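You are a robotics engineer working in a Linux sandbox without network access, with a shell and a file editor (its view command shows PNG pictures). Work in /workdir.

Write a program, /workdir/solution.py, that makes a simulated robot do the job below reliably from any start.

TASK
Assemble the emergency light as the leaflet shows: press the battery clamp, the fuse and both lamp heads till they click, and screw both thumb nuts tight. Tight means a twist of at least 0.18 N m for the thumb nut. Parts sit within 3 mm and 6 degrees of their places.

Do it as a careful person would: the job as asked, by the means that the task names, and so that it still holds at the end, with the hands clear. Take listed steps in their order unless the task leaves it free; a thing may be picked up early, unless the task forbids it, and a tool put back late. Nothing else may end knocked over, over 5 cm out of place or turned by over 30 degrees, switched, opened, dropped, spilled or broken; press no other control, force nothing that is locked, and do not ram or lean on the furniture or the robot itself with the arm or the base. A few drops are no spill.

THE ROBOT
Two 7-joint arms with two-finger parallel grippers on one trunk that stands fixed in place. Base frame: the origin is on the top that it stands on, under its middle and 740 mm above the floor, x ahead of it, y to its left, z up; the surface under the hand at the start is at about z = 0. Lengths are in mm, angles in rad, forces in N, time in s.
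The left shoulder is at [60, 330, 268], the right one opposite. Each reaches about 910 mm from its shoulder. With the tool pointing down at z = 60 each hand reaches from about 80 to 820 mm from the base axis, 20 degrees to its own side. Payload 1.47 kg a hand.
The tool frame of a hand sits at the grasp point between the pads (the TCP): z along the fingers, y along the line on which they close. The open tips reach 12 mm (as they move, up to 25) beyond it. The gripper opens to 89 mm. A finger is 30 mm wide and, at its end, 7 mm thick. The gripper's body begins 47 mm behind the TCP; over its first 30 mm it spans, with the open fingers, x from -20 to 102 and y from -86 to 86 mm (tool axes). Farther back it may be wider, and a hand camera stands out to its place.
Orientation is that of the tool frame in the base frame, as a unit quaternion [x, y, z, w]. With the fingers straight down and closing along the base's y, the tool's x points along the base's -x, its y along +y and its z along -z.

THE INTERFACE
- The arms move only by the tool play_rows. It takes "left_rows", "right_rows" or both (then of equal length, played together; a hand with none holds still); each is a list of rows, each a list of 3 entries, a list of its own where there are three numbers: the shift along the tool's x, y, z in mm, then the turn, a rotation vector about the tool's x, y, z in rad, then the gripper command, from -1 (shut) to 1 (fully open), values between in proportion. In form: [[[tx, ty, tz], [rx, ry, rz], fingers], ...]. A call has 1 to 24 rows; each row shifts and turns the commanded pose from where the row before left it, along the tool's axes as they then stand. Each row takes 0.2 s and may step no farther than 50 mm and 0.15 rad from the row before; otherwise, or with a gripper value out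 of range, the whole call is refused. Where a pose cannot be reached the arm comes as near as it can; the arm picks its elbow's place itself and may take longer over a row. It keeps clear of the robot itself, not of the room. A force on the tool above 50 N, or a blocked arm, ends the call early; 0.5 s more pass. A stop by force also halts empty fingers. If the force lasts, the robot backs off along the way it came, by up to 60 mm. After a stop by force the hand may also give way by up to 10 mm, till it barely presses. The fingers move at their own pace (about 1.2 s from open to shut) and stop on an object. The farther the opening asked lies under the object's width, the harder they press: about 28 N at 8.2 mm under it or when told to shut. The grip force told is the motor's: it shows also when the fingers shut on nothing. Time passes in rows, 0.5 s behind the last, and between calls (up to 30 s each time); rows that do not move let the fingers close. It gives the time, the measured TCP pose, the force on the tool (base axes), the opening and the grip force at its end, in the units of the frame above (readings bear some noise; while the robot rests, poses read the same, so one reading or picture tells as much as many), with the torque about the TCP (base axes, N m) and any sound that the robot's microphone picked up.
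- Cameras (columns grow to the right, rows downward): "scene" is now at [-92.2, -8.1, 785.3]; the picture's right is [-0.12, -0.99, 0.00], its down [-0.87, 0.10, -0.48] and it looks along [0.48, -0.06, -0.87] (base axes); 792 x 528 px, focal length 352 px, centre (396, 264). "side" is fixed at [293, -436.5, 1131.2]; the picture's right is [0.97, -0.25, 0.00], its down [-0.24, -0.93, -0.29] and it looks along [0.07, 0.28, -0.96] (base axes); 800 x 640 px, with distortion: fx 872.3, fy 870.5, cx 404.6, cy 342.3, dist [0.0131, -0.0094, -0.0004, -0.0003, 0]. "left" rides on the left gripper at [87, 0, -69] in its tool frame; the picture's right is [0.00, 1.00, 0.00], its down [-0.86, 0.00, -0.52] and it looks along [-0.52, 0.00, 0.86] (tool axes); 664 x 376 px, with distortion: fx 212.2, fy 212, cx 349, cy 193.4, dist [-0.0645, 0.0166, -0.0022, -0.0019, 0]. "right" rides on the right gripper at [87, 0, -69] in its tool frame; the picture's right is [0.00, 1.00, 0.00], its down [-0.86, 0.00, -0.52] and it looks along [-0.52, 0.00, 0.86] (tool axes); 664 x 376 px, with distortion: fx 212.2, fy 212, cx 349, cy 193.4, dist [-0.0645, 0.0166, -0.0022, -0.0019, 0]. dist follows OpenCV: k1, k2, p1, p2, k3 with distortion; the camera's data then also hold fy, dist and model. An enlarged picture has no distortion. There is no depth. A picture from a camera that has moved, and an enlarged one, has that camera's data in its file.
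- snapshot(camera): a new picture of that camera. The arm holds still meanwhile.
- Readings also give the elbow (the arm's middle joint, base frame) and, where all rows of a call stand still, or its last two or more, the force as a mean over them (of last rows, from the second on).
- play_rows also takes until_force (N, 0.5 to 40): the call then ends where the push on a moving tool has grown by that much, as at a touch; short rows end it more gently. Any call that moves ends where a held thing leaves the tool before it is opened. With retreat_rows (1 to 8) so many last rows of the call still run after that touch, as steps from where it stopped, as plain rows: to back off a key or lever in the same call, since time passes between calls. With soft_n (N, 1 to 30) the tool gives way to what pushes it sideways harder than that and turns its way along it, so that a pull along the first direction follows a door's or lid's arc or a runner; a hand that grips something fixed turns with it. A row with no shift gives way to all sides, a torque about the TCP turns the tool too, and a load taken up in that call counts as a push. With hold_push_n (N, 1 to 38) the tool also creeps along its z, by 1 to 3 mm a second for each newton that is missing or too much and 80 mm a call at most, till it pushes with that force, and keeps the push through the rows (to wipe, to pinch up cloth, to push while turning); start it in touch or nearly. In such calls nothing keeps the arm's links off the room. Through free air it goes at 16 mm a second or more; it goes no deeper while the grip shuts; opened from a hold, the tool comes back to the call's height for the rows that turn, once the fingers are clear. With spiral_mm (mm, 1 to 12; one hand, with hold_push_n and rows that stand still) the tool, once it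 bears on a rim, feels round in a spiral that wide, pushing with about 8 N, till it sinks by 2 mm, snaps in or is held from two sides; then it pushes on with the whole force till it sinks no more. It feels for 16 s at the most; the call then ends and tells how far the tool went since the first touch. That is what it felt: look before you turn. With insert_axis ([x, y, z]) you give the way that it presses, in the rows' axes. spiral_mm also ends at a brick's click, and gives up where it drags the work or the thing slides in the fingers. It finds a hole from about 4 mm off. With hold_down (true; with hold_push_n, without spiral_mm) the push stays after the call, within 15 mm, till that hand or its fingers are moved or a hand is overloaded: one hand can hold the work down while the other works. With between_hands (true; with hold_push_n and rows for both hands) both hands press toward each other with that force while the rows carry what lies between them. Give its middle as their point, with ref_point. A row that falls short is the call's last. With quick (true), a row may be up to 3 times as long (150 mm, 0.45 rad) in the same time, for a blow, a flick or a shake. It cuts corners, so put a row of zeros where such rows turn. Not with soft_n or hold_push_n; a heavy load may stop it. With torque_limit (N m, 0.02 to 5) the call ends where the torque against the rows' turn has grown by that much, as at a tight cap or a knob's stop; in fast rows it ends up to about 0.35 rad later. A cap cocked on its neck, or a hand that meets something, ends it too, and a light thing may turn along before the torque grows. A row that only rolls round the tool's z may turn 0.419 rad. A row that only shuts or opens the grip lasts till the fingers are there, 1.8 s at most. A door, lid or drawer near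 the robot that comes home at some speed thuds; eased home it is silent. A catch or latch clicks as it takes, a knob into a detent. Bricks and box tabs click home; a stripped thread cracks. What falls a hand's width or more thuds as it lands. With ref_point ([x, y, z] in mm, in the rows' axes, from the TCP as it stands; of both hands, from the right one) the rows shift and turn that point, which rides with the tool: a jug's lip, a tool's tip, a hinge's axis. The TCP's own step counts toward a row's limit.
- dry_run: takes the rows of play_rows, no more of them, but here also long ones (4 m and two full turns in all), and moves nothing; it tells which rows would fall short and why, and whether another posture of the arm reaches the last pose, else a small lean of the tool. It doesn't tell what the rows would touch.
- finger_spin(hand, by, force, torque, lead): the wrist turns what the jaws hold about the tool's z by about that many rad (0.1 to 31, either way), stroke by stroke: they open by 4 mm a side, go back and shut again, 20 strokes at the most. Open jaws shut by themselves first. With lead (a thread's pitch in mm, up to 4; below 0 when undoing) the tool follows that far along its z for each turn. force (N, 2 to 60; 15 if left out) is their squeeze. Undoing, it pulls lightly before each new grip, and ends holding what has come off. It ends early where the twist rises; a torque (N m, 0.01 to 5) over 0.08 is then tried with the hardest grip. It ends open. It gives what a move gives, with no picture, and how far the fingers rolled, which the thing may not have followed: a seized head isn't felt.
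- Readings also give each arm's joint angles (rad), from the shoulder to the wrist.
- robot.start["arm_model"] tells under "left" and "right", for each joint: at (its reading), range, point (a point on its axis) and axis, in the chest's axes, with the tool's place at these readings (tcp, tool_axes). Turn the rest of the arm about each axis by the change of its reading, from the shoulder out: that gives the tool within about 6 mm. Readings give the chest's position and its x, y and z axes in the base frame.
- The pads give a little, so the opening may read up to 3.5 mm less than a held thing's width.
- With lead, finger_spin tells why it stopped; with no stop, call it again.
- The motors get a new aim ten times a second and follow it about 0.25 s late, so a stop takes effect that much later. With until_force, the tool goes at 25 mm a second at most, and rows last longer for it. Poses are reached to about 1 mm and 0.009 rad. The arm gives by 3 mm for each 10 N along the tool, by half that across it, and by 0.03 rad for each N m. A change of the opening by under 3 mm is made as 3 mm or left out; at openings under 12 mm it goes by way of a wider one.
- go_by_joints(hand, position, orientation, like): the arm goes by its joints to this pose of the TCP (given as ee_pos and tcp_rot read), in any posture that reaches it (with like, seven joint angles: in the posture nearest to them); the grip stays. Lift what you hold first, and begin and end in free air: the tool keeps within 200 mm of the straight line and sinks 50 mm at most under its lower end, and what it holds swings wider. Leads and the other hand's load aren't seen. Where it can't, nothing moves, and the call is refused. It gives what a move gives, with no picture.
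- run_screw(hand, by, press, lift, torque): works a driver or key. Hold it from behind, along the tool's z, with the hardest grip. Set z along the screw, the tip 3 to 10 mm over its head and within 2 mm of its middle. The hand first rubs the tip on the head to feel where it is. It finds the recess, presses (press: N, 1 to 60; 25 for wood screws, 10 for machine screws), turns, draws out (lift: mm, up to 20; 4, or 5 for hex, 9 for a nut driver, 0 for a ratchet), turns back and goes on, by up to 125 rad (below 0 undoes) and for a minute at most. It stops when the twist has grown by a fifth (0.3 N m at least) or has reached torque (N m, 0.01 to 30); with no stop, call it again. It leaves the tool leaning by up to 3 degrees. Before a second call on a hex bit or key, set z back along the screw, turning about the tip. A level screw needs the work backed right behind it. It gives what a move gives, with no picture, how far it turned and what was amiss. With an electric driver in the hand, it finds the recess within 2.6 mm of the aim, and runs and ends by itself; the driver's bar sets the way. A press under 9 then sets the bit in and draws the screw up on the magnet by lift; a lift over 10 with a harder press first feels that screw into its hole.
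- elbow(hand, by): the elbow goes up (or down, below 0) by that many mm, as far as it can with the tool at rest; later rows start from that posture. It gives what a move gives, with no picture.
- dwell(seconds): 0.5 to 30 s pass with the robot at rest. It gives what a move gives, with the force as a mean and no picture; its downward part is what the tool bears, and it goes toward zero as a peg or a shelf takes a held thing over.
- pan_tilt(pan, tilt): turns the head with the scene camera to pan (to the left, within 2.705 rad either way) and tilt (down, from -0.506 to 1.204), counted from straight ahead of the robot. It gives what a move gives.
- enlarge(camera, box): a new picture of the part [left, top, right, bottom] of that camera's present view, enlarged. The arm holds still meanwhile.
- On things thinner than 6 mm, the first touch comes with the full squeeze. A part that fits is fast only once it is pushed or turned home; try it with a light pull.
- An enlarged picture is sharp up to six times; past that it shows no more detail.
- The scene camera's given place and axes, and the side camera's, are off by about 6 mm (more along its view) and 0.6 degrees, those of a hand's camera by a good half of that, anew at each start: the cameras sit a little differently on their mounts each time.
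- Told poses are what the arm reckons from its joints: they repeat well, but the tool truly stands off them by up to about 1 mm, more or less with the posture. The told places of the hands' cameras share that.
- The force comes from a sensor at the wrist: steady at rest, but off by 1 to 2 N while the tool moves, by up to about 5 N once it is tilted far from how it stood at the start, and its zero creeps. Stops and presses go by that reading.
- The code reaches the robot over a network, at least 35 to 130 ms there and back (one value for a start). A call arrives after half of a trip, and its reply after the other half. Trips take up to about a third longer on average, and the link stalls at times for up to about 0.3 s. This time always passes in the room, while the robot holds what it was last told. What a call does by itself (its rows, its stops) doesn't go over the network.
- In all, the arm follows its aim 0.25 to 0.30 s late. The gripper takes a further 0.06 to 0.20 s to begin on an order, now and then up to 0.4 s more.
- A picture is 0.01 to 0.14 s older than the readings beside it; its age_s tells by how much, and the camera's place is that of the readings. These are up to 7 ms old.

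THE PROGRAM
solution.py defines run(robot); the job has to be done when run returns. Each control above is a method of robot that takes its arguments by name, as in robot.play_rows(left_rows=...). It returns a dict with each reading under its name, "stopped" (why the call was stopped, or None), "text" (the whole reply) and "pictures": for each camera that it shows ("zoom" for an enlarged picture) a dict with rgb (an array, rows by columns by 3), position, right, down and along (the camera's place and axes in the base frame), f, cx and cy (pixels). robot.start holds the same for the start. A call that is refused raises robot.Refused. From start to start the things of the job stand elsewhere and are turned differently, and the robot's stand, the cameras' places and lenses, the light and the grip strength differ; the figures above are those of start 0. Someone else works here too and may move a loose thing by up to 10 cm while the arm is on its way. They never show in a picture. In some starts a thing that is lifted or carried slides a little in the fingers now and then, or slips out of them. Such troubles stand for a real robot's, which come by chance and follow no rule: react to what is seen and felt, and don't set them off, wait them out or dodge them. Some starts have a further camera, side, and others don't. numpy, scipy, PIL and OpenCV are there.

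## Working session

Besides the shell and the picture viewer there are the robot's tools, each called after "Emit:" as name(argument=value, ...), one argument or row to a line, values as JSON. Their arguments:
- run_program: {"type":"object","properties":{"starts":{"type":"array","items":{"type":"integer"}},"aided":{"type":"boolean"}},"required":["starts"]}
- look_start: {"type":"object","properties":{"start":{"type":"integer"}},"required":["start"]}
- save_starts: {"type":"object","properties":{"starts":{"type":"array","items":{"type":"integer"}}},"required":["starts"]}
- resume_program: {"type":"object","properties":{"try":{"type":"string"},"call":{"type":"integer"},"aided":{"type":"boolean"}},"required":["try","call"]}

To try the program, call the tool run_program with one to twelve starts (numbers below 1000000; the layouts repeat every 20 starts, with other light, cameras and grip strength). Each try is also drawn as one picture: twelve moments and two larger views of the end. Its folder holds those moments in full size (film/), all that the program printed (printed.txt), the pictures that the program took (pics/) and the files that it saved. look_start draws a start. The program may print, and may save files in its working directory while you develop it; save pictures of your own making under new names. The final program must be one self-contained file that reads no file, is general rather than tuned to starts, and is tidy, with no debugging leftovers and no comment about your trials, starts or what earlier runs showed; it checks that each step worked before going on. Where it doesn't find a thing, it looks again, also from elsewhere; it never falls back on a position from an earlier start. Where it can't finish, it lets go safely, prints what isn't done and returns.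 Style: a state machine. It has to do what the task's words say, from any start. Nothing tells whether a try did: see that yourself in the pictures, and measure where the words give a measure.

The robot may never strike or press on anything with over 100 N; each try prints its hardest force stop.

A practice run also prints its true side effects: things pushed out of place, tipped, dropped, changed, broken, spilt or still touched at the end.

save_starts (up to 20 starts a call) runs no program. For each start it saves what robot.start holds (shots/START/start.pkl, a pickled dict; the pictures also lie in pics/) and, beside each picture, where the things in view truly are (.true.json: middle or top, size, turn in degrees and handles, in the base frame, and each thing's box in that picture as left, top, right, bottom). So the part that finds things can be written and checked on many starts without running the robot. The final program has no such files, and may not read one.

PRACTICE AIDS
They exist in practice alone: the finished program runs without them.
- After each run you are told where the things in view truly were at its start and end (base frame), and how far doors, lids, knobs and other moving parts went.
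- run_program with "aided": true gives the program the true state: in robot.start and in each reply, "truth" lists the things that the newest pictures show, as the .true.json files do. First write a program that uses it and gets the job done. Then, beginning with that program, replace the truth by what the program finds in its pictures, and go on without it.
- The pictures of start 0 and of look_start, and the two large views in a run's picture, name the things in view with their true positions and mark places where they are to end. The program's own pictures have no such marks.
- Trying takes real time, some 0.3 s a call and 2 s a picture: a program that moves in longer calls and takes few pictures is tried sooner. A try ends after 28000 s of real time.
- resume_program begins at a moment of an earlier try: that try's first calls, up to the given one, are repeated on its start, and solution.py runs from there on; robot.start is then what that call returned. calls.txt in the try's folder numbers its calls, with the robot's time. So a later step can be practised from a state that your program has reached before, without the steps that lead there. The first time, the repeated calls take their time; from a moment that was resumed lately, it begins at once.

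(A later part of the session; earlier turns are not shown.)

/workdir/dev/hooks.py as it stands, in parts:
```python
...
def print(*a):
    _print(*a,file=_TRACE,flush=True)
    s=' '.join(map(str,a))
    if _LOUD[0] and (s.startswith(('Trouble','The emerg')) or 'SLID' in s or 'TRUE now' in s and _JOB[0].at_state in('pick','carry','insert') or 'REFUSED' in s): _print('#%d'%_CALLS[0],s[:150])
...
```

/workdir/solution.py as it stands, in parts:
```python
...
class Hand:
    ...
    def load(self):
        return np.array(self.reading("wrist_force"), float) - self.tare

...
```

Emit:
run_program(
  starts=[1002,1005,1006,1008,1009,1011,1013,1018],
)

```text
start 1002: the program ran to its end; ended at 994 s after 558 calls; force stops 0; side effects: none; picture: runs/020_start1002/film.png
truly, at the start (base frame, mm): emergency light housing middle [490.0, 79.0, 37.0], turned -70.0 degrees; backup battery middle [374.0, -268.0, 26.0], turned -91.0 degrees; charger board middle [375.0, -178.0, 18.0], turned -91.0 degrees; test plunger middle [451.0, -339.0, 29.0], turned -91.0 degrees; light cover middle [393.0, 348.0, 18.0], turned 11.0 degrees; battery clamp middle [372.0, -345.0, 20.0], turned -91.0 degrees; blade fuse middle [298.0, -311.0, 14.0], turned -91.0 degrees; thumb nut middle [300.0, -166.0, 11.0], turned -91.0 degrees; lamp head middle [453.0, -174.0, 33.0], turned -91.0 degrees; thumb nut middle [299.0, -236.0, 11.0], turned -91.0 degrees; lamp head middle [452.0, -259.0, 33.0], turned -91.0 degrees; light parts tray middle [379.0, -253.0, 10.0], turned -91.0 degrees; emergency light leaflet middle [628.0, -336.0, 133.0], turned -88.0 degrees
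truly, at the end (base frame, mm): emergency light housing middle [489.0, 79.0, 37.0], turned -70.0 degrees; backup battery middle [475.0, 117.0, 28.0], turned -69.0 degrees; charger board middle [504.0, 41.0, 26.0], turned -70.0 degrees; test plunger middle [489.0, 79.0, 42.0], turned -71.0 degrees; light cover middle [488.0, 80.0, 42.0], turned 110.0 degrees; battery clamp middle [475.0, 117.0, 38.0], turned -69.0 degrees; blade fuse middle [489.0, 35.0, 28.0], turned -70.0 degrees; thumb nut middle [460.0, 156.0, 66.0], turned -79.0 degrees; lamp head middle [444.0, 199.0, 54.0], turned -71.0 degrees; thumb nut middle [517.0, 3.0, 66.0], turned -90.0 degrees; lamp head middle [533.0, -40.0, 54.0], turned -71.0 degrees; light parts tray middle [379.0, -253.0, 10.0], turned -91.0 degrees; emergency light leaflet middle [628.0, -336.0, 133.0], turned -88.0 degrees
The battery is in place.
The battery clamp is in place.
The charger board is in place.
The fuse is in place.
The test plunger is in place.
The cover is in place.
The thumb nut is in place.
The thumb nut is in place.
The lamp head is in place.
The lamp head is in place.
The emergency light is assembled.

start 1005: the program ran to its end; ended at 1054 s after 580 calls; force stops 0; side effects: none; picture: runs/020_start1005/film.png
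truly, at the start (base frame, mm): emergency light housing middle [496.0, 66.0, 37.0], turned -83.0 degrees; backup battery middle [369.0, -266.0, 26.0], turned -94.0 degrees; charger board middle [375.0, -176.0, 18.0], turned -94.0 degrees; test plunger middle [442.0, -341.0, 29.0], turned -94.0 degrees; light cover middle [409.0, 320.0, 18.0], turned -3.0 degrees; battery clamp middle [364.0, -342.0, 20.0], turned -94.0 degrees; blade fuse middle [291.0, -305.0, 14.0], turned -94.0 degrees; thumb nut middle [301.0, -161.0, 11.0], turned -94.0 degrees; lamp head middle [453.0, -176.0, 33.0], turned -94.0 degrees; thumb nut middle [296.0, -231.0, 11.0], turned -94.0 degrees; lamp head middle [447.0, -261.0, 33.0], turned -94.0 degrees; emergency light leaflet middle [622.0, -320.0, 133.0], turned -90.0 degrees; light parts tray middle [375.0, -251.0, 10.0], turned -94.0 degrees
truly, at the end (base frame, mm): emergency light housing middle [495.0, 66.0, 37.0], turned -84.0 degrees; backup battery middle [491.0, 105.0, 28.0], turned -84.0 degrees; charger board middle [501.0, 25.0, 26.0], turned -84.0 degrees; test plunger middle [495.0, 66.0, 42.0], turned -88.0 degrees; light cover middle [495.0, 66.0, 42.0], turned 96.0 degrees; battery clamp middle [491.0, 106.0, 38.0], turned -84.0 degrees; blade fuse middle [485.0, 23.0, 28.0], turned -84.0 degrees; thumb nut middle [486.0, 148.0, 66.0], turned -97.0 degrees; lamp head middle [481.0, 193.0, 54.0], turned -88.0 degrees; thumb nut middle [505.0, -15.0, 66.0], turned -102.0 degrees; lamp head middle [510.0, -61.0, 54.0], turned -88.0 degrees; light parts tray middle [375.0, -251.0, 10.0], turned -94.0 degrees; emergency light leaflet middle [622.0, -320.0, 133.0], turned -90.0 degrees
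The battery is in place.
Trouble in pick: the battery clamp is not where it was seen
The battery clamp is in place.
The charger board is in place.
The fuse is in place.
The test plunger is in place.
The cover is in place.
The thumb nut is in place.
The thumb nut is in place.
The lamp head is in place.
The lamp head is in place.
The emergency light is assembled.

start 1006: the program ran to its end; ended at 1018 s after 563 calls; force stops 0; side effects: none; picture: runs/020_start1006/film.png
truly, at the start (base frame, mm): emergency light housing middle [505.0, 79.0, 37.0], turned -94.0 degrees; backup battery middle [385.0, -255.0, 26.0], turned -90.0 degrees; charger board middle [385.0, -165.0, 18.0], turned -90.0 degrees; test plunger middle [463.0, -325.0, 29.0], turned -90.0 degrees; light cover middle [385.0, 342.0, 18.0], turned 9.0 degrees; battery clamp middle [385.0, -332.0, 20.0], turned -90.0 degrees; blade fuse middle [310.0, -300.0, 14.0], turned -90.0 degrees; thumb nut middle [310.0, -155.0, 11.0], turned -90.0 degrees; lamp head middle [463.0, -160.0, 33.0], turned -90.0 degrees; thumb nut middle [310.0, -225.0, 11.0], turned -90.0 degrees; lamp head middle [463.0, -245.0, 33.0], turned -90.0 degrees; light parts tray middle [390.0, -240.0, 10.0], turned -90.0 degrees; emergency light leaflet middle [622.0, -320.0, 133.0], turned -90.0 degrees
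truly, at the end (base frame, mm): emergency light housing middle [504.0, 79.0, 37.0], turned -95.0 degrees; backup battery middle [507.0, 119.0, 28.0], turned -94.0 degrees; charger board middle [501.0, 38.0, 26.0], turned -95.0 degrees; test plunger middle [504.0, 79.0, 42.0], turned -94.0 degrees; light cover middle [503.0, 80.0, 42.0], turned 85.0 degrees; battery clamp middle [507.0, 119.0, 38.0], turned -94.0 degrees; blade fuse middle [485.0, 39.0, 28.0], turned -95.0 degrees; thumb nut middle [510.0, 161.0, 66.0], turned -111.0 degrees; lamp head middle [514.0, 207.0, 54.0], turned -94.0 degrees; thumb nut middle [497.0, -2.0, 66.0], turned -120.0 degrees; lamp head middle [494.0, -48.0, 54.0], turned -95.0 degrees; light parts tray middle [390.0, -240.0, 10.0], turned -90.0 degrees; emergency light leaflet middle [622.0, -320.0, 133.0], turned -90.0 degrees
The battery is in place.
The battery clamp is in place.
The charger board is in place.
The fuse is in place.
The test plunger is in place.
The cover is in place.
The thumb nut is in place.
The thumb nut is in place.
The lamp head is in place.
The lamp head is in place.
The emergency light is assembled.

start 1008: the program ran to its end; ended at 1085 s after 580 calls; force stops 0; side effects: none; picture: runs/020_start1008/film.png
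truly, at the start (base frame, mm): emergency light housing middle [495.0, 69.0, 37.0], turned -95.0 degrees; backup battery middle [371.0, -263.0, 26.0], turned -90.0 degrees; charger board middle [370.0, -173.0, 18.0], turned -90.0 degrees; test plunger middle [449.0, -332.0, 29.0], turned -90.0 degrees; light cover middle [388.0, 332.0, 18.0], turned 4.0 degrees; battery clamp middle [371.0, -340.0, 20.0], turned -90.0 degrees; blade fuse middle [296.0, -308.0, 14.0], turned -90.0 degrees; thumb nut middle [295.0, -163.0, 11.0], turned -90.0 degrees; lamp head middle [448.0, -167.0, 33.0], turned -90.0 degrees; thumb nut middle [296.0, -233.0, 11.0], turned -90.0 degrees; lamp head middle [449.0, -252.0, 33.0], turned -90.0 degrees; light parts tray middle [376.0, -248.0, 10.0], turned -90.0 degrees; emergency light leaflet middle [628.0, -327.0, 133.0], turned -91.0 degrees
truly, at the end (base frame, mm): emergency light housing middle [494.0, 69.0, 37.0], turned -95.0 degrees; backup battery middle [498.0, 109.0, 28.0], turned -95.0 degrees; charger board middle [490.0, 28.0, 26.0], turned -95.0 degrees; test plunger middle [494.0, 69.0, 42.0], turned -95.0 degrees; light cover middle [494.0, 69.0, 42.0], turned 85.0 degrees; battery clamp middle [498.0, 109.0, 38.0], turned -95.0 degrees; blade fuse middle [474.0, 30.0, 28.0], turned -94.0 degrees; thumb nut middle [502.0, 150.0, 66.0], turned -110.0 degrees; lamp head middle [506.0, 196.0, 54.0], turned -95.0 degrees; thumb nut middle [486.0, -13.0, 66.0], turned -106.0 degrees; lamp head middle [482.0, -59.0, 54.0], turned -95.0 degrees; light parts tray middle [376.0, -248.0, 10.0], turned -90.0 degrees; emergency light leaflet middle [628.0, -327.0, 133.0], turned -91.0 degrees
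The battery is in place.
The battery clamp is in place.
The charger board is in place.
The fuse is in place.
The test plunger is in place.
The cover is in place.
Trouble in pick: the thumb nut is not where it was seen
The thumb nut is in place.
The thumb nut is in place.
The lamp head is in place.
The lamp head is in place.
The emergency light is assembled.

start 1009: the program ran to its end; ended at 971 s after 558 calls; force stops 0; side effects: none; picture: runs/020_start1009/film.png
truly, at the start (base frame, mm): emergency light housing middle [482.0, 71.0, 37.0], turned -91.0 degrees; backup battery middle [385.0, -255.0, 26.0], turned -90.0 degrees; charger board middle [385.0, -165.0, 18.0], turned -90.0 degrees; test plunger middle [463.0, -325.0, 29.0], turned -90.0 degrees; light cover middle [405.0, 349.0, 18.0], turned 4.0 degrees; battery clamp middle [385.0, -332.0, 20.0], turned -90.0 degrees; blade fuse middle [310.0, -300.0, 14.0], turned -90.0 degrees; thumb nut middle [310.0, -155.0, 11.0], turned -90.0 degrees; lamp head middle [463.0, -160.0, 33.0], turned -90.0 degrees; thumb nut middle [310.0, -225.0, 11.0], turned -90.0 degrees; lamp head middle [463.0, -245.0, 33.0], turned -90.0 degrees; light parts tray middle [390.0, -240.0, 10.0], turned -90.0 degrees; emergency light leaflet middle [626.0, -323.0, 133.0], turned -90.0 degrees
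truly, at the end (base frame, mm): emergency light housing middle [482.0, 71.0, 37.0], turned -91.0 degrees; backup battery middle [482.0, 111.0, 28.0], turned -91.0 degrees; charger board middle [481.0, 30.0, 26.0], turned -91.0 degrees; test plunger middle [481.0, 72.0, 42.0], turned -93.0 degrees; light cover middle [481.0, 72.0, 42.0], turned 89.0 degrees; battery clamp middle [482.0, 111.0, 38.0], turned -91.0 degrees; blade fuse middle [465.0, 30.0, 28.0], turned -92.0 degrees; thumb nut middle [483.0, 153.0, 66.0], turned -107.0 degrees; lamp head middle [484.0, 199.0, 54.0], turned -91.0 degrees; thumb nut middle [480.0, -11.0, 66.0], turned -111.0 degrees; lamp head middle [479.0, -57.0, 54.0], turned -91.0 degrees; light parts tray middle [390.0, -240.0, 10.0], turned -90.0 degrees; emergency light leaflet middle [626.0, -323.0, 133.0], turned -90.0 degrees
The battery is in place.
The battery clamp is in place.
The charger board is in place.
The fuse is in place.
The test plunger is in place.
The cover is in place.
The thumb nut is in place.
The thumb nut is in place.
The lamp head is in place.
The lamp head is in place.
The emergency light is assembled.

start 1011: the program ran to its end; ended at 1101 s after 606 calls; force stops 0; side effects: none; picture: runs/020_start1011/film.png
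truly, at the start (base frame, mm): emergency light housing middle [497.0, 87.0, 37.0], turned -108.0 degrees; backup battery middle [384.0, -263.0, 26.0], turned -90.0 degrees; charger board middle [383.0, -173.0, 18.0], turned -90.0 degrees; test plunger middle [462.0, -333.0, 29.0], turned -90.0 degrees; light cover middle [390.0, 341.0, 18.0], turned -3.0 degrees; battery clamp middle [384.0, -340.0, 20.0], turned -90.0 degrees; blade fuse middle [309.0, -309.0, 14.0], turned -90.0 degrees; thumb nut middle [308.0, -164.0, 11.0], turned -90.0 degrees; lamp head middle [461.0, -168.0, 33.0], turned -90.0 degrees; thumb nut middle [308.0, -234.0, 11.0], turned -90.0 degrees; lamp head middle [462.0, -253.0, 33.0], turned -90.0 degrees; light parts tray middle [389.0, -248.0, 10.0], turned -90.0 degrees; emergency light leaflet middle [622.0, -320.0, 133.0], turned -90.0 degrees
truly, at the end (base frame, mm): emergency light housing middle [496.0, 87.0, 37.0], turned -108.0 degrees; backup battery middle [508.0, 125.0, 28.0], turned -108.0 degrees; charger board middle [483.0, 48.0, 26.0], turned -108.0 degrees; test plunger middle [496.0, 87.0, 42.0], turned -83.0 degrees; light cover middle [495.0, 88.0, 42.0], turned 72.0 degrees; battery clamp middle [508.0, 125.0, 38.0], turned -109.0 degrees; blade fuse middle [468.0, 53.0, 28.0], turned -109.0 degrees; thumb nut middle [522.0, 165.0, 66.0], turned -126.0 degrees; lamp head middle [536.0, 209.0, 54.0], turned -108.0 degrees; thumb nut middle [470.0, 10.0, 66.0], turned -128.0 degrees; lamp head middle [456.0, -34.0, 54.0], turned -104.0 degrees; light parts tray middle [389.0, -248.0, 10.0], turned -90.0 degrees; emergency light leaflet middle [622.0, -320.0, 133.0], turned -90.0 degrees
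Trouble in pick: the battery is not where it was seen
The battery is in place.
The battery clamp is in place.
The charger board is in place.
The fuse is in place.
The test plunger is in place.
Trouble in carry: stopped in row 5 (left hand): the held thing left the tool; the commanded pose is now the measured one
The cover is in place.
The thumb nut is in place.
The thumb nut is in place.
The lamp head is in place.
The lamp head is in place.
The emergency light is assembled.

start 1013: the program ran to its end; ended at 1013 s after 555 calls; force stops 0; side effects: none; picture: runs/020_start1013/film.png
truly, at the start (base frame, mm): emergency light housing middle [496.0, 76.0, 37.0], turned -88.0 degrees; backup battery middle [378.0, -266.0, 26.0], turned -87.0 degrees; charger board middle [373.0, -176.0, 18.0], turned -87.0 degrees; test plunger middle [460.0, -332.0, 29.0], turned -87.0 degrees; light cover middle [394.0, 338.0, 18.0], turned -9.0 degrees; battery clamp middle [382.0, -343.0, 20.0], turned -87.0 degrees; blade fuse middle [306.0, -315.0, 14.0], turned -87.0 degrees; thumb nut middle [298.0, -170.0, 11.0], turned -87.0 degrees; lamp head middle [451.0, -167.0, 33.0], turned -87.0 degrees; thumb nut middle [301.0, -240.0, 11.0], turned -87.0 degrees; lamp head middle [455.0, -252.0, 33.0], turned -87.0 degrees; light parts tray middle [382.0, -251.0, 10.0], turned -87.0 degrees; emergency light leaflet middle [622.0, -320.0, 133.0], turned -90.0 degrees
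truly, at the end (base frame, mm): emergency light housing middle [495.0, 76.0, 37.0], turned -88.0 degrees; backup battery middle [493.0, 116.0, 28.0], turned -88.0 degrees; charger board middle [497.0, 35.0, 26.0], turned -88.0 degrees; test plunger middle [495.0, 76.0, 42.0], turned -85.0 degrees; light cover middle [494.0, 77.0, 42.0], turned 92.0 degrees; battery clamp middle [494.0, 116.0, 38.0], turned -88.0 degrees; blade fuse middle [481.0, 34.0, 28.0], turned -88.0 degrees; thumb nut middle [492.0, 158.0, 66.0], turned -99.0 degrees; lamp head middle [490.0, 204.0, 54.0], turned -84.0 degrees; thumb nut middle [498.0, -6.0, 66.0], turned -102.0 degrees; lamp head middle [500.0, -52.0, 54.0], turned -85.0 degrees; light parts tray middle [382.0, -251.0, 10.0], turned -87.0 degrees; emergency light leaflet middle [622.0, -320.0, 133.0], turned -90.0 degrees
The battery is in place.
The battery clamp is in place.
The charger board is in place.
The fuse is in place.
The test plunger is in place.
The cover is in place.
The thumb nut is in place.
The thumb nut is in place.
The lamp head is in place.
The lamp head is in place.
The emergency light is assembled.

start 1018: the program ran to its end; ended at 971 s after 558 calls; force stops 0; side effects: none; picture: runs/020_start1018/film.png
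truly, at the start (base frame, mm): emergency light housing middle [493.0, 86.0, 37.0], turned -86.0 degrees; backup battery middle [385.0, -255.0, 26.0], turned -90.0 degrees; charger board middle [385.0, -165.0, 18.0], turned -90.0 degrees; test plunger middle [463.0, -325.0, 29.0], turned -90.0 degrees; light cover middle [387.0, 341.0, 18.0], turned -6.0 degrees; battery clamp middle [385.0, -332.0, 20.0], turned -90.0 degrees; blade fuse middle [310.0, -300.0, 14.0], turned -90.0 degrees; thumb nut middle [310.0, -155.0, 11.0], turned -90.0 degrees; lamp head middle [463.0, -160.0, 33.0], turned -90.0 degrees; thumb nut middle [310.0, -225.0, 11.0], turned -90.0 degrees; lamp head middle [463.0, -245.0, 33.0], turned -90.0 degrees; light parts tray middle [390.0, -240.0, 10.0], turned -90.0 degrees; emergency light leaflet middle [629.0, -324.0, 133.0], turned -90.0 degrees
truly, at the end (base frame, mm): emergency light housing middle [492.0, 86.0, 37.0], turned -86.0 degrees; backup battery middle [490.0, 126.0, 28.0], turned -86.0 degrees; charger board middle [495.0, 45.0, 26.0], turned -86.0 degrees; test plunger middle [492.0, 86.0, 42.0], turned -86.0 degrees; light cover middle [492.0, 86.0, 42.0], turned 94.0 degrees; battery clamp middle [490.0, 126.0, 38.0], turned -86.0 degrees; blade fuse middle [479.0, 44.0, 28.0], turned -86.0 degrees; thumb nut middle [487.0, 168.0, 66.0], turned -104.0 degrees; lamp head middle [484.0, 214.0, 54.0], turned -86.0 degrees; thumb nut middle [498.0, 4.0, 66.0], turned -107.0 degrees; lamp head middle [501.0, -42.0, 54.0], turned -86.0 degrees; light parts tray middle [390.0, -240.0, 10.0], turned -90.0 degrees; emergency light leaflet middle [629.0, -324.0, 133.0], turned -90.0 degrees
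The battery is in place.
The battery clamp is in place.
The charger board is in place.
The fuse is in place.
The test plunger is in place.
The cover is in place.
The thumb nut is in place.
The thumb nut is in place.
The lamp head is in place.
The lamp head is in place.
The emergency light is assembled.
```

View /workdir/runs/020_start1011/film.png

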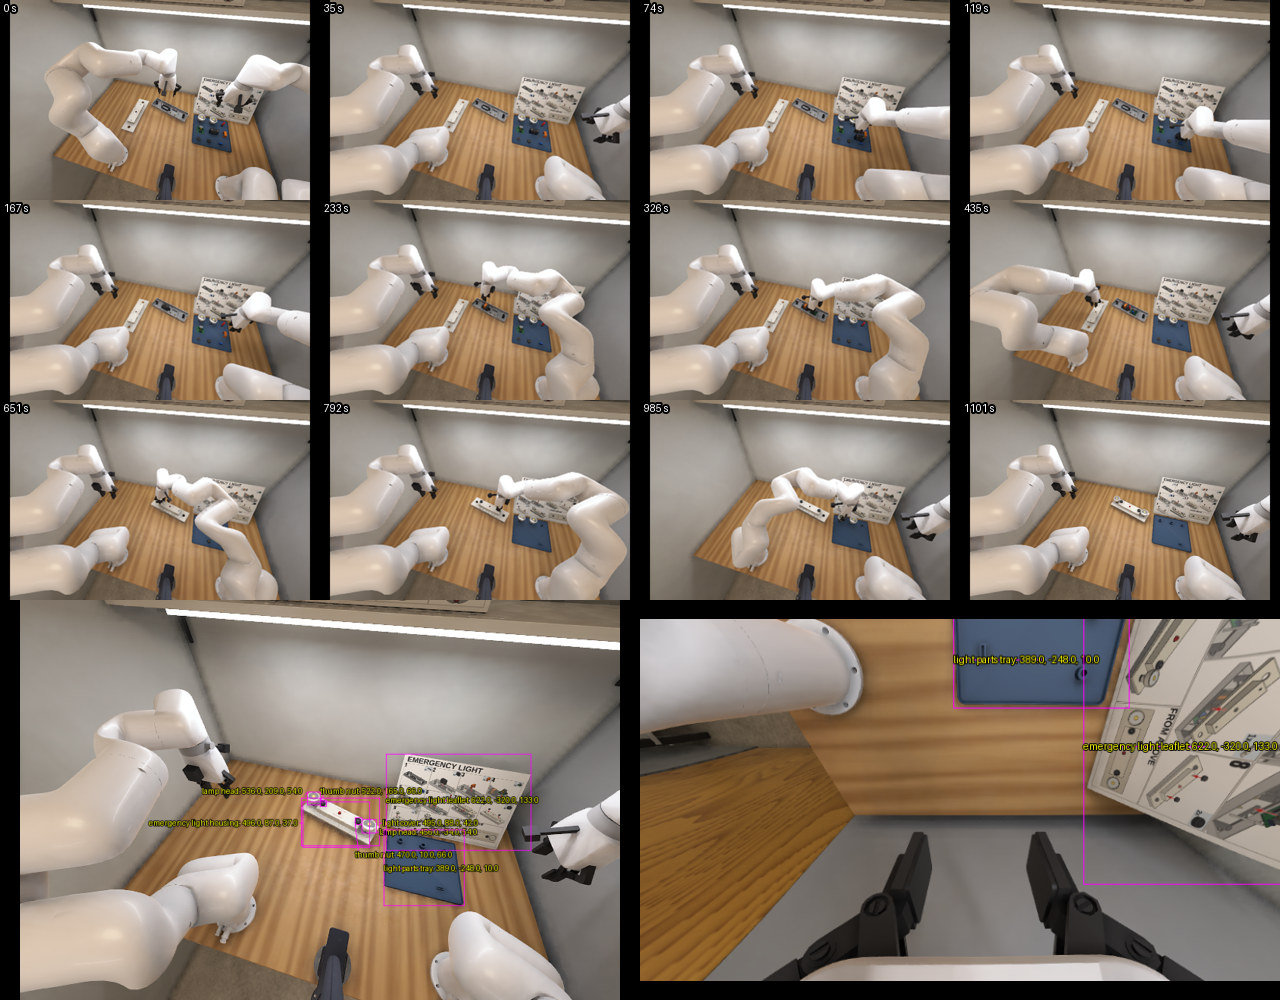

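```bash
cd /workdir && ls; ls runs/020_start1011 runs/020_start1011/film; ls runs/020_start1011/pics | wc -l; grep -n -i "plunger" solution.py | head -50; cat NOTES* 2>/dev/null | head -80
```

```text
build.sh
dev
final_v1.py
pics
runs
shots
solution.py
src
src_bak_1343
start0
tmp
runs/020_start1011:
calls.txt
film
film.png
pics
printed.txt
solution.py

runs/020_start1011/film:
00_0s.png
01_35s.png
02_74s.png
03_119s.png
04_167s.png
05_233s.png
06_326s.png
07_435s.png
08_651s.png
09_792s.png
10_985s.png
11_1101s.png
230
299:def plunger_shape(whole):
399:PLUNGER = kind("test plunger", plunger_shape(False), (12, 12, 48), 0, "red", lattice((-2, 2), (-2, 2), (32, 44)), 15,
400:               [faces("y", (0, 0, 34), 12, (4, 22))], plunger_shape(True), TRAY_FLOOR + 1)
408:HOLDERS = {FUSE.name: holder_shape(21, 8, 7), PLUNGER.name: holder_shape(14, 14, 14),
1193:        ends = self.seats if self.thing in (FUSE, PLUNGER, LAMP, COVER) else self.on_bench((0, 0, 1))
1282:    step(PLUNGER, (0, 0, 18), 12, 4),
1737:        if aside < 2.3 and middle[2] > 1.0 and self.presses < 2 and thing not in (NUT, PLUNGER):
```

```bash
cd /workdir && sed -n 295,312p solution.py; sed -n 385,412p solution.py; sed -n 1262,1300p solution.py; sed -n 1,5p runs/020_start1011/calls.txt; ls runs/020_start1011/pics | sed -n 95,150p | tr '\n' ' '; python3 - <<'E'
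import json,glob
f=sorted(glob.glob('shots/*/pics/*scene.true.json'))[0]
d=json.load(open(f))
for t in (d if isinstance(d,list) else d.get('things',d)):
    if 'plunger' in str(t) or 'lamp' in str(t): print(t)
E
```

```text
            s.box(k * 4.6, 0, 0, 7, 4.8, 0.8, weight=0.5)
    return s


def plunger_shape(whole):
    s = Shape(1.0)
    s.drum(0, 0, 14, 45, 5.95)
    s.drum(0, 0, 45, 48, 5.95, 4.2)
    s.ring(0, 0, 48, 4.2, weight=0.6)
    if whole:
        s.ring(0, 0, 14, 5.95)
        s.drum(0, 0, 1, 14, 4.0)
        s.drum(0, 0, 0, 1, 3.2, outline=False)
        s.ring(0, 0, 0, 3.2)
    return s


def cover_shape():

HOUSING = kind("housing", housing_shape(), (310, 90, WALL_TOP), 1, "grey",
               lattice((-105, -50, 40, 100), (-8, 8), (6,)), floor=0.0)
BATTERY = kind("battery", battery_shape(), (56, 24, 44), 2, "black", lattice((-10, 0, 10), (-7, 7), (10, 38)), 22,
               [faces("y", (0, 0, 22), 24, (36, 36)), faces("x", (0, 0, 22), 56, (22, 36))])
CLAMP = kind("battery clamp", clamp_shape(), (16, 33, 31.4), 2, "orange",
             np.r_[lattice((-4, 4), (-11, 0, 11), (30,)), lattice((0,), (-14.5, 14.5), (24,))], 19,
             [faces("y", (0, 0, 21), 33, (16, 20)), faces("x", (0, 0, 25), 16, (32, 12))])
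BOARD = kind("charger board", board_shape(False), (56, 50, 28), 1, "green",
             lattice((-25, -16, 16, 25), (-10, -5), (1,)), 15,
             [faces("y", (0, 12, 17), 20.5, (13, 16)), faces("x", (0, 12, 17), 26, (17, 20)),
              faces("x", (0, 5, 1), 56, (36, 2))], board_shape(True))
FUSE = kind("fuse", fuse_shape(False), (19, 5, 20.5), 2, "blue", lattice((-6, -2, 2, 6), (0,), (18,)), 11.5,
            [faces("y", (0, 0, 14), 5, (19, 13)), faces("x", (0, 0, 14), 19, (5, 13))], fuse_shape(True))
PLUNGER = kind("test plunger", plunger_shape(False), (12, 12, 48), 0, "red", lattice((-2, 2), (-2, 2), (32, 44)), 15,
               [faces("y", (0, 0, 34), 12, (4, 22))], plunger_shape(True), TRAY_FLOOR + 1)
COVER = kind("cover", cover_shape(), (317, 97, 35), 2, "white", lattice((-60, -30, 30, 60), (-8, 8), (33,)), 20,
             [faces("y", (0, 0, 24), 56, (30, 22))], floor=0.0)
NUT = kind("thumb nut", nut_shape(), (26, 26, 14), 0, "black", lattice((-6, 6), (-6, 6), (10,)), 11.5,
           [faces("y", (0, 0, 9), 25, (6, 10))])
LAMP = kind("lamp head", lamp_shape(False), (52, 52, 57), 0, "cream",
            np.r_[lattice((-2, 2), (-2, 2), (56,)), lattice((-17, 17), (-17, 17), (54,))], 22,
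            [faces("y", (0, 0, 49.5), 52, (8, 13)), faces("y", (0, 0, 20.5), 20, (4, 10))], lamp_shape(True))
HOLDERS = {FUSE.name: holder_shape(21, 8, 7), PLUNGER.name: holder_shape(14, 14, 14),
           LAMP.name: holder_shape(17, 17, 15)}


# ---------------------------------------------------------------- pictures
NUT_TORQUE, NUT_PITCH = 0.27, 1.0
FINGER_PRESS = 44.0
TROUBLES_A_STEP = 16
NUDGES = ((0, 0), (0, 0), (0, 0.9), (0, -0.9), (1.0, 0), (-1.0, 0))
RIGHT_SIDE, STRAIGHT_AHEAD = (360, -295), (420, 0)
LOOKOUT = ((200, -440), (540, 480))     # corners of the space from which a hand looks for things
TILE, MOST_TILES = 200, 24


def step(thing, seat, way, push, fastening=None):
    """seat: where the part ends in the housing's frame; way: how far above that it first meets the others;
    push: how hard it may be pushed in while it is held."""
    return SimpleNamespace(thing=thing, seat=np.array(seat, float), way=way, push=push, fastening=fastening)


LEAFLET = (
    step(BATTERY, (-40, 0, 6), 16, 12),
    step(CLAMP, (-40, 0, 21.6), 29, 34, "click"),
    step(BOARD, (41, 0, 12), 8, 9),
    step(FUSE, (41, -16, 17.7), 7, 36, "click"),
    step(PLUNGER, (0, 0, 18), 12, 4),
    step(COVER, (0, 0, 24), 18, 12),
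    step(NUT, (-STUD_X, 0, 59), 15, 5, "screw"),
    step(NUT, (STUD_X, 0, 59), 15, 5, "screw"),
    step(LAMP, (-SOCKET_X, 0, 24.7), 15.5, 34, "click"),
    step(LAMP, (SOCKET_X, 0, 24.7), 15.5, 34, "click"),
)


def outline(thing, T):
    return corners(T, min(thing.box[0], 200), thing.box[1], 0, thing.top)


class Job:
    """The state machine. Each state is a method that gives the next state."""

    def __init__(self, robot):
        self.robot, latest = robot, dict(robot.start)
        self.hands = {side: Hand(robot, side, latest) for side in ("right", "left")}
1 2.8 s go_by_joints
2 3.7 s play_rows
3 7.0 s go_by_joints
4 7.8 s play_rows
5 7.8 s snapshot
250_zoom.json 250_zoom.png 251_zoom.json 251_zoom.png 255_zoom.json 255_zoom.png 259_zoom.json 259_zoom.png 267_zoom.json 267_zoom.png 268_zoom.json 268_zoom.png 272_zoom.json 272_zoom.png 294_zoom.json 294_zoom.png 297_zoom.json 297_zoom.png 301_zoom.json 301_zoom.png 302_zoom.json 302_zoom.png 306_zoom.json 306_zoom.png 310_zoom.json 310_zoom.png 318_zoom.json 318_zoom.png 319_zoom.json 319_zoom.png 323_zoom.json 323_zoom.png 346_zoom.json 346_zoom.png 349_zoom.json 349_zoom.png 352_scene.json 352_scene.png 356_zoom.json 356_zoom.png 359_zoom.json 359_zoom.png 372_zoom.json 372_zoom.png 375_zoom.json 375_zoom.png 378_zoom.json 378_zoom.png 382_zoom.json 382_zoom.png 388_zoom.json 388_zoom.png 391_zoom.json 391_zoom.png 401_zoom.json 401_zoom.png {'name': 'test plunger', 'centre': [389.0, -393.0, 29.0], 'size': [12.0, 12.0, 48.0], 'yaw': -95.0, 'tilt': 0, 'foot_top_z': [5.0, 53.0]}
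{'name': 'battery clamp', 'centre': [311.0, -393.0, 20.0], 'size': [16.0, 33.0, 32.0], 'yaw': -95.0, 'tilt': 0, 'foot_top_z': [4.0, 36.0]}
{'name': 'lamp head', 'centre': [403.0, -228.0, 33.0], 'size': [52.0, 52.0, 57.0], 'yaw': -95.0, 'tilt': 0, 'foot_top_z': [4.0, 61.0], 'box': [448, 212, 470, 233]}
{'name': 'lamp head', 'centre': [396.0, -313.0, 33.0], 'size': [52.0, 52.0, 57.0], 'yaw': -95.0, 'tilt': 0, 'foot_top_z': [4.0, 61.0]}
```

```bash
cd /workdir && sed -n 1300,1640p solution.py
```

```text
        self.hands = {side: Hand(robot, side, latest) for side in ("right", "left")}
        self.hand = self.hands["right"]
        self.todo, self.placed, self.assembly = list(LEAFLET), Shape(), HOUSING.shape
        self.housing, self.housing_sure = None, False
        self.part = self.plan = self.held = None
        self.holders = []
        self.lost_at = RIGHT_SIDE
        self.begin_step()

    def run(self):
        state = self.find_housing
        while state and self.troubles <= TROUBLES_A_STEP:
            try:
                state = state()
            except (Trouble, self.robot.Refused) as trouble:
                print("Trouble in %s: %s" % (state.__name__, trouble))
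                self.troubles += 1
                state = self.back_off
        self.finish()

    # -------- what is known

    def begin_step(self):
        self.troubles = self.misfits = self.misses = self.drags = self.presses = self.looks = 0
        self.fastened, self.seat_turn, self.rest_height = False, 0.0, 0.0
        self.clues, self.inspected, self.tiles = [], [], None

    @property
    def step(self):
        return self.todo[0]

    @property
    def thing(self):
        return self.step.thing

    @property
    def seat(self):
        return flat(*apply(self.housing, self.step.seat), yaw_of(self.housing) + self.seat_turn)

    @property
    def goal(self):
        """The tool's pose with the held part in its seat."""
        return self.seat @ inv(self.held)

    def planner(self):
        """A planner that knows the assembly and, once the step has had trouble, the things in the tray."""
        obstacles = [(self.assembly, self.housing)] + (self.holders + self.sight_others() if self.troubles else [])
        return Planner(self.hands.values(), self.thing, self.seat, obstacles)

    def adopt(self, plan):
        self.plan, self.part = plan, plan.part
        if plan.seats:
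            self.seat_turn = yaw_of(plan.target) - yaw_of(self.housing)
        return self.use(plan.hand)

    def holding(self):
        return self.held is not None and abs(self.plan.hand.gap - self.plan.width) < 3.5

    def check_hold(self):
        if not self.holding():
            raise Trouble("the %s is not in the fingers" % self.thing.name)

    def in_seat(self):
        """Whether the part stands in its seat or on its way in, so that it only needs to be pushed."""
        off, thing = inv(self.seat) @ self.part, self.thing
        deep = off[2, 3] < 2 or thing is NUT
        return (np.linalg.norm(off[:2, 3]) < (3.0 if deep else 1.5) and (deep or self.presses < 2)
                and (not thing.turns or abs(wrap(yaw_of(off), 2 * math.pi / thing.turns)) < 0.1))

    def lose(self, place):
        """The part lies somehow, most likely near this place: plan the search for it."""
        self.lost_at = x, y = tuple(place[:2])
        x0, x1, y0, y1 = ROOM
        steps = TILE * np.arange(-5, 6)
        tiles = [(u, v, side) for u, v, side in lattice(x + steps, y + steps, (0, 1))
                 if x0 - 40 < u < x1 and y0 < v < y1]
        tiles.sort(key=lambda tile: math.hypot(tile[0] - x, tile[1] - y) + 1.2 * TILE * tile[2])
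        self.clues, self.inspected, self.tiles = [self.lost_at], [], tiles[:MOST_TILES]

    def built_in(self, T):
        """Whether a part seen at T is one of those that are in place already."""
        return self.placed.hides(apply(inv(self.housing) @ T, [self.thing.middle]), SKY, 0.0).any()

    def floors(self, x, y, slack):
        """The heights on which a part near this place may lie."""
        along, across, _ = np.abs(apply(inv(self.housing), (x, y, 0)))
        return (2, 30, 58) if along < 160 + slack and across < 50 + slack else (2,)

    # -------- moves

    def park(self, hand):
        if np.linalg.norm(hand.aim[:3, 3] - PARKS[hand.side][:3, 3]) > 5:
            hand.rise(FREE)
            hand.travel(PARKS[hand.side])

    def use(self, hand):
        for other in self.hands.values():
            if other is not hand:
                self.park(other)
        self.hand = hand
        return hand

    def approach(self, T):
        """Go to a pose over a part. One that has strayed may lie near anything, so then feel the way down."""
        hand, over = self.hand, raised(T, HIGH - 30 - T[2, 3])
        hand.rise(FREE)
        if self.troubles and hand.arm.solve(over) is not None:
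            hand.travel(over)
            hand.creep(T)
        else:
            hand.travel(T)

    def grasp(self):
        hand, grip = self.hand, self.plan.grip
        unladen = hand.load[2]
        hand.set_gap(0)
        if hand.gap > self.plan.width + 2:
            raise Trouble("the fingers shut on more than the %s" % self.thing.name)
        missed = (inv(hand.pose) @ self.part @ grip)[:3, 3]
        self.held, self.fastened, self.misfits = pose(missed * (1, 0, 1)) @ inv(grip), False, 0
        self.check_hold()
        if self.troubles and not self.in_seat():
            self.weigh(unladen)
        self.misses = 0

    def weigh(self, unladen):
        """Lift the part a little and feel that nothing else comes up with it."""
        hand, low = self.hand, self.hand.aim
        hand.move(raised(low, 18), 6.0)
        if unladen - hand.load[2] > (4.5 if self.thing in (BATTERY, COVER) else 2.6):
            hand.move(low, 4.0)
            self.release()
            raise Trouble("something else comes up with the %s" % self.thing.name)

    def release(self):
        self.hand.set_gap(max(12.5, self.plan.width + 8))
        self.held = None

    def lift(self):
        hand = self.use(self.plan.hand)
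        hand.rise(hand.aim[2, 3] + CLEAR - lowest(self.thing, hand.aim @ self.held))
        self.check_hold()
        return hand

    def put_down(self, target):
        hand, floor = self.lift(), lowest(self.thing, target)
        hand.travel(raised(target @ inv(self.held), CLEAR - floor))
        self.check_hold()
        self.let_go(floor)

    def let_go(self, floor):
        """Lower the held part till it touches something or is down at that height, and leave it there."""
        hand = self.plan.hand
        down = raised(hand.aim, floor - lowest(self.thing, hand.aim @ self.held))
        if down[2, 3] + 20 > hand.aim[2, 3] or not hand.play(hand.line(raised(down, 20), 5.0), until_force=4):
            hand.play(hand.line(raised(down, -2), 2.0), until_force=2)
        self.release()
        hand.rise(FREE)

    def push_in(self, goal):
        """Push the held part down into its seat and let go. Gives the next state."""
        hand, fastening = self.hand, self.step.fastening
        clicks, near = hand.clicks, 9.0 if fastening else 3.0
        short = hand.press(goal, 5.0 if fastening == "click" else 2.5, self.step.push, near)
        self.fastened = fastening is None or (fastening == "click" and hand.clicks > clicks)
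        self.check_hold()
        if short > near and hand.clicks == clicks:
            raise Trouble("the %s stops %.1f mm short" % (self.thing.name, short))
        self.release()
        self.rest_height = max(0.0, short)
        return self.check if self.fastened else self.screw if fastening == "screw" else self.press_home

    # -------- looks

    def look(self, points, margin=0.0):
        view = self.hand.look(points, margin)
        if self.held is not None and self.hand is self.plan.hand:
            view.blockers.append((self.thing.whole, view.tool @ self.held))
        return view

    def scene_view(self):
        for hand in self.hands.values():
            self.park(hand)
        return View(self.robot.snapshot(camera="scene")["pictures"]["scene"])

    def survey(self, x, y, span, first=0, oblique=False):
        """Views of a square on the table from high above, each from another side."""
        hand = self.hands["left" if y > 60 else "right"]
        aside, lean = (-60, 0.0) if oblique else (90, 0.3)
        for yaw in np.roll((-math.pi / 2, math.pi / 2, 0, math.pi), -int(first)):
            place = np.clip((x + aside * math.cos(yaw), y + aside * math.sin(yaw)), *LOOKOUT)
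            T = pointing_down(*place, HIGH, yaw, lean)
            if hand.arm.solve(T) is not None:
                self.use(hand).rise(FREE)
                hand.travel(T)
                yield self.look(corners(flat(x, y, 0), span, span, 0, 30))

    def wide_view(self, place):
        """A wide view of a place, each time from another side, and the part of the table that it shows."""
        x, y = place
        for view in self.survey(x, y, 360, self.looks % 3):
            return view, (x - 200, x + 200, y - 190, y + 190)
        raise Trouble("no hand can look at (%.0f, %.0f)" % (x, y))

    def sight_others(self):
        """Shapes and poses of the parts that stand near the present one and wait for their turn."""
        (view, region), waiting, others = self.wide_view(self.part[:2, 3]), [s.thing for s in self.todo[1:]], []
        middle = apply(self.part, self.thing.middle)
        for thing in {thing.name: thing for thing in waiting if thing is not COVER}.values():
            guesses = spot(view, thing, thing.shape, [pose((0, 0, thing.floor))], region, 1, 3)
            poses = [T for score, T in guesses if score > 0.45 and math.dist(T[:2, 3], middle[:2]) > 20]
            others += [(thing.whole, T) for T in poses[:sum(other is thing for other in waiting)]]
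        return others

    def sight_part(self, slack, shape=None):
        """A close look at the part where it is believed to be, to within `slack` mm. Gives it if the part shows."""
        thing, T, shape = self.thing, self.part, shape or self.thing.shape
        view = self.look(outline(thing, T), slack + 7)
        view.blockers.append((self.assembly, self.housing))
        turn = min(0.25, 3 * slack / thing.size) if thing.turns or tilt_of(T) else 0
        top = pose(apply(T, (0, 0, thing.top)))
        found = fit([view], shape, T, top, (1, 1, 0.5, 0.01, 0.01, turn / 5))
        if slack > 2 or found.share < 0.6:
            found = locate(view, shape, T, top, (slack, slack, 0, 0, 0, turn),
                           (20, 20, 0.5, 0.01, 0.01, 2 * turn), max(thing.box))
        moved = inv(top) @ found.T @ inv(T) @ top
        self.part = top @ flat(*moved[:2, 3], 0, yaw_of(moved)) @ inv(top) @ T
        return view if found.share > 0.55 and colour_at(view, thing, found.T) > 0.4 else None

    def confirm_part(self, slack, shape=None):
        view = self.sight_part(slack, shape)
        if view is None:
            raise Trouble("the %s is not where it was seen" % self.thing.name)
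        return view

    def sight_held(self, view):
        """Measure how the part sits in the fingers. Most likely it is as it was, or has slid downward."""
        thing, T = self.thing, view.tool @ self.held
        view.blockers = view.blockers[:1] + [(self.assembly, self.housing)]
        pads = flat(*apply(view.tool, (0, 0, tip_reach(self.plan.width) - 8)), heading(view.tool))
        found, *slid = (fit([view], thing.whole, raised(T, -drop), pads, (0.5, 0.5, 1.0, 0.01, 0.02, 0.01))
                        for drop in np.arange(0, 15, 0.7))
        slid = max(slid, key=lambda f: f.share)
        found = slid if slid.share > found.share + 0.1 else found
        if found.share < 0.55:
            turned = locate(view, thing.whole, raised(T, -3), pads, (5, 0, 11, 0, min(0.3, 30 / thing.size), 0),
                            (3, 0.5, 10, 0.01, 0.3, 0.01), max(thing.box))
            if turned.share > found.share + 0.15 and colour_at(view, thing, turned.T) > 0.7:
                found = turned
        if found.share > 0.45:
            self.held = inv(view.tool) @ found.T
        view.blockers[1] = (thing.whole, view.tool @ self.held)

    def sight_housing(self, view):
        """Measure the housing anew, exactly around the present seat."""
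        T, frame = flat(*self.housing[:2, 3], 0, yaw_of(self.housing)), self.seat
        for slack in (4, 40):
            found = locate(view, self.assembly, T, frame, (slack, slack, 0, 0, 0, slack / 300),
                           (slack, slack, 0.4, 0.002, 0.002, slack / 200), 200)
            if found.share > 0.6:
                view.blockers.append((self.placed, found.T))
                self.housing = fit([view], HOUSING.shape, found.T, frame, (0.7, 0.7, 0.2, 0.001, 0.001, 0.002)).T
                view.blockers.pop()
                return
        self.housing_sure = False
        raise Trouble("the housing is not where it was seen")

    # -------- states

    def resume(self):
        if not self.housing_sure:
            return self.find_housing
        if any(hand.correction is None for hand in self.hands.values()):
            return self.calibrate_camera
        if not self.todo:
            return None
        if self.holding():
            return self.carry if self.plan.seats and self.misfits < len(NUDGES) else self.set_aside
        return self.find if self.tiles is None else self.search

    def find_housing(self):
        view, region = self.wide_view(STRAIGHT_AHEAD) if self.looks % 2 else (self.scene_view(), ROOM)
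        self.looks += 1
        score, T = spot(view, HOUSING, self.assembly, [pose()], region, 2, 1)[0]
        if score < 0.4:
            raise Trouble("the housing does not show")
        if self.placed.rows and abs(wrap(yaw_of(T) - yaw_of(self.housing))) > math.pi / 2:
            T = T @ flat(0, 0, 0, math.pi)
        self.housing, self.housing_sure = T, True
        return self.resume

    def calibrate_camera(self):
        """Look at the empty housing from all round, which tells where the hand's camera truly sits."""
        hand = self.use(self.hands["left" if self.hands["left"].correction is None else "right"])
        sense = 1 if hand.side == "right" else -1
        along = wrap(yaw_of(self.housing) + math.pi / 2, math.pi)
        H, views, poses = self.housing, [], []
        self.housing_sure = False
        for turns, shift, z in ((1, 0, 150), (2, 0, 150), (3, 0, 150), (3, 60, 130), (3, -70, 180)):
            spot_on = flat(*H[:2, 3], 0, along) @ pose((0, sense * shift, 20))
            T = pointing_down(*spot_on[:2, 3], z, along + sense * turns * math.pi / 2)
            (hand.move if views else hand.travel)(T)
            view = hand.look(spot_on[:3, 3], 75)
            spans = (18, 18, 13, 0, 0, 0.02) if views else (45, 45, 13, 0, 0, 0.08)
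            found = locate(view, HOUSING.shape, H, spot_on, spans, (20, 20, 10, 0.02, 0.02, 0.1), 200)
            if found.share < 0.5:
                raise Trouble("the housing is not where it was seen")
            H = H if views else flat(*found.T[:2, 3], 0, yaw_of(found.T))
            views.append(view)
            poses.append(found.T)
        correction, H, share = calibrate(views, poses)
        if share < 0.85:
            raise Trouble("the views of the housing do not agree")
        hand.correction, self.housing, self.housing_sure = correction, H, True
        self.begin_step()
        return self.resume

    def find(self):
        """Look for the part standing as it was laid out; after a few looks, search for it anywhere."""
        thing, large = self.thing, self.thing.size > 100
        if self.looks >= 3:
            self.lose(self.lost_at)
            return self.search
        view, region = (self.scene_view(), ROOM) if large else self.wide_view(RIGHT_SIDE)
        self.looks += 1
        guesses = spot(view, thing, thing.shape, [pose((0, 0, thing.floor))], region, 2 if large else 1, 4)
        alike = sum(left.thing is thing for left in self.todo)
        if guesses[alike - 1][0] > guesses[0][0] - 0.15:
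            guesses[:alike] = sorted(guesses[:alike], key=lambda g: np.linalg.norm((g[1] - self.seat)[:2, 3]))
        for score, self.part in guesses:
            if score > 0.42 and (large or self.sight_part(5)):
                return self.pick
        return self.find

    def pick(self):
        """Take an upright part with the usual grip."""
        thing, planner = self.thing, self.planner()
        plan = planner.usual(self.part)
        if not self.in_seat() and fouls(plan.part @ plan.grip, plan.width + 13, planner.obstacles):
            return self.salvage
        hand = self.adopt(plan)
```

```bash
cd /workdir && python3 - <<'E'
import cv2,numpy as np,glob,os
fs=sorted(glob.glob('runs/020_start1011/pics/*.png'))
sel=[f for f in fs if 290<=int(os.path.basename(f)[:3])<=402]
print([os.path.basename(f) for f in sel])
ims=[]
for f in sel:
    im=cv2.imread(f); h,w=im.shape[:2]; s=min(256/w,200/h); im=cv2.resize(im,(int(w*s),int(h*s)),interpolation=cv2.INTER_AREA)
    c=np.zeros((200,256,3),np.uint8); c[:im.shape[0],:im.shape[1]]=im
    cv2.putText(c,os.path.basename(f)[:-4],(3,14),0,0.45,(0,255,255),1); ims.append(c)
while len(ims)%5: ims.append(np.zeros((200,256,3),np.uint8))
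cv2.imwrite('tmp/m1011.png',np.vstack([np.hstack(ims[i:i+5]) for i in range(0,len(ims),5)]))
E
```

```text
['294_zoom.png', '297_zoom.png', '301_zoom.png', '302_zoom.png', '306_zoom.png', '310_zoom.png', '318_zoom.png', '319_zoom.png', '323_zoom.png', '346_zoom.png', '349_zoom.png', '352_scene.png', '356_zoom.png', '359_zoom.png', '372_zoom.png', '375_zoom.png', '378_zoom.png', '382_zoom.png', '388_zoom.png', '391_zoom.png', '401_zoom.png', '402_zoom.png']
```

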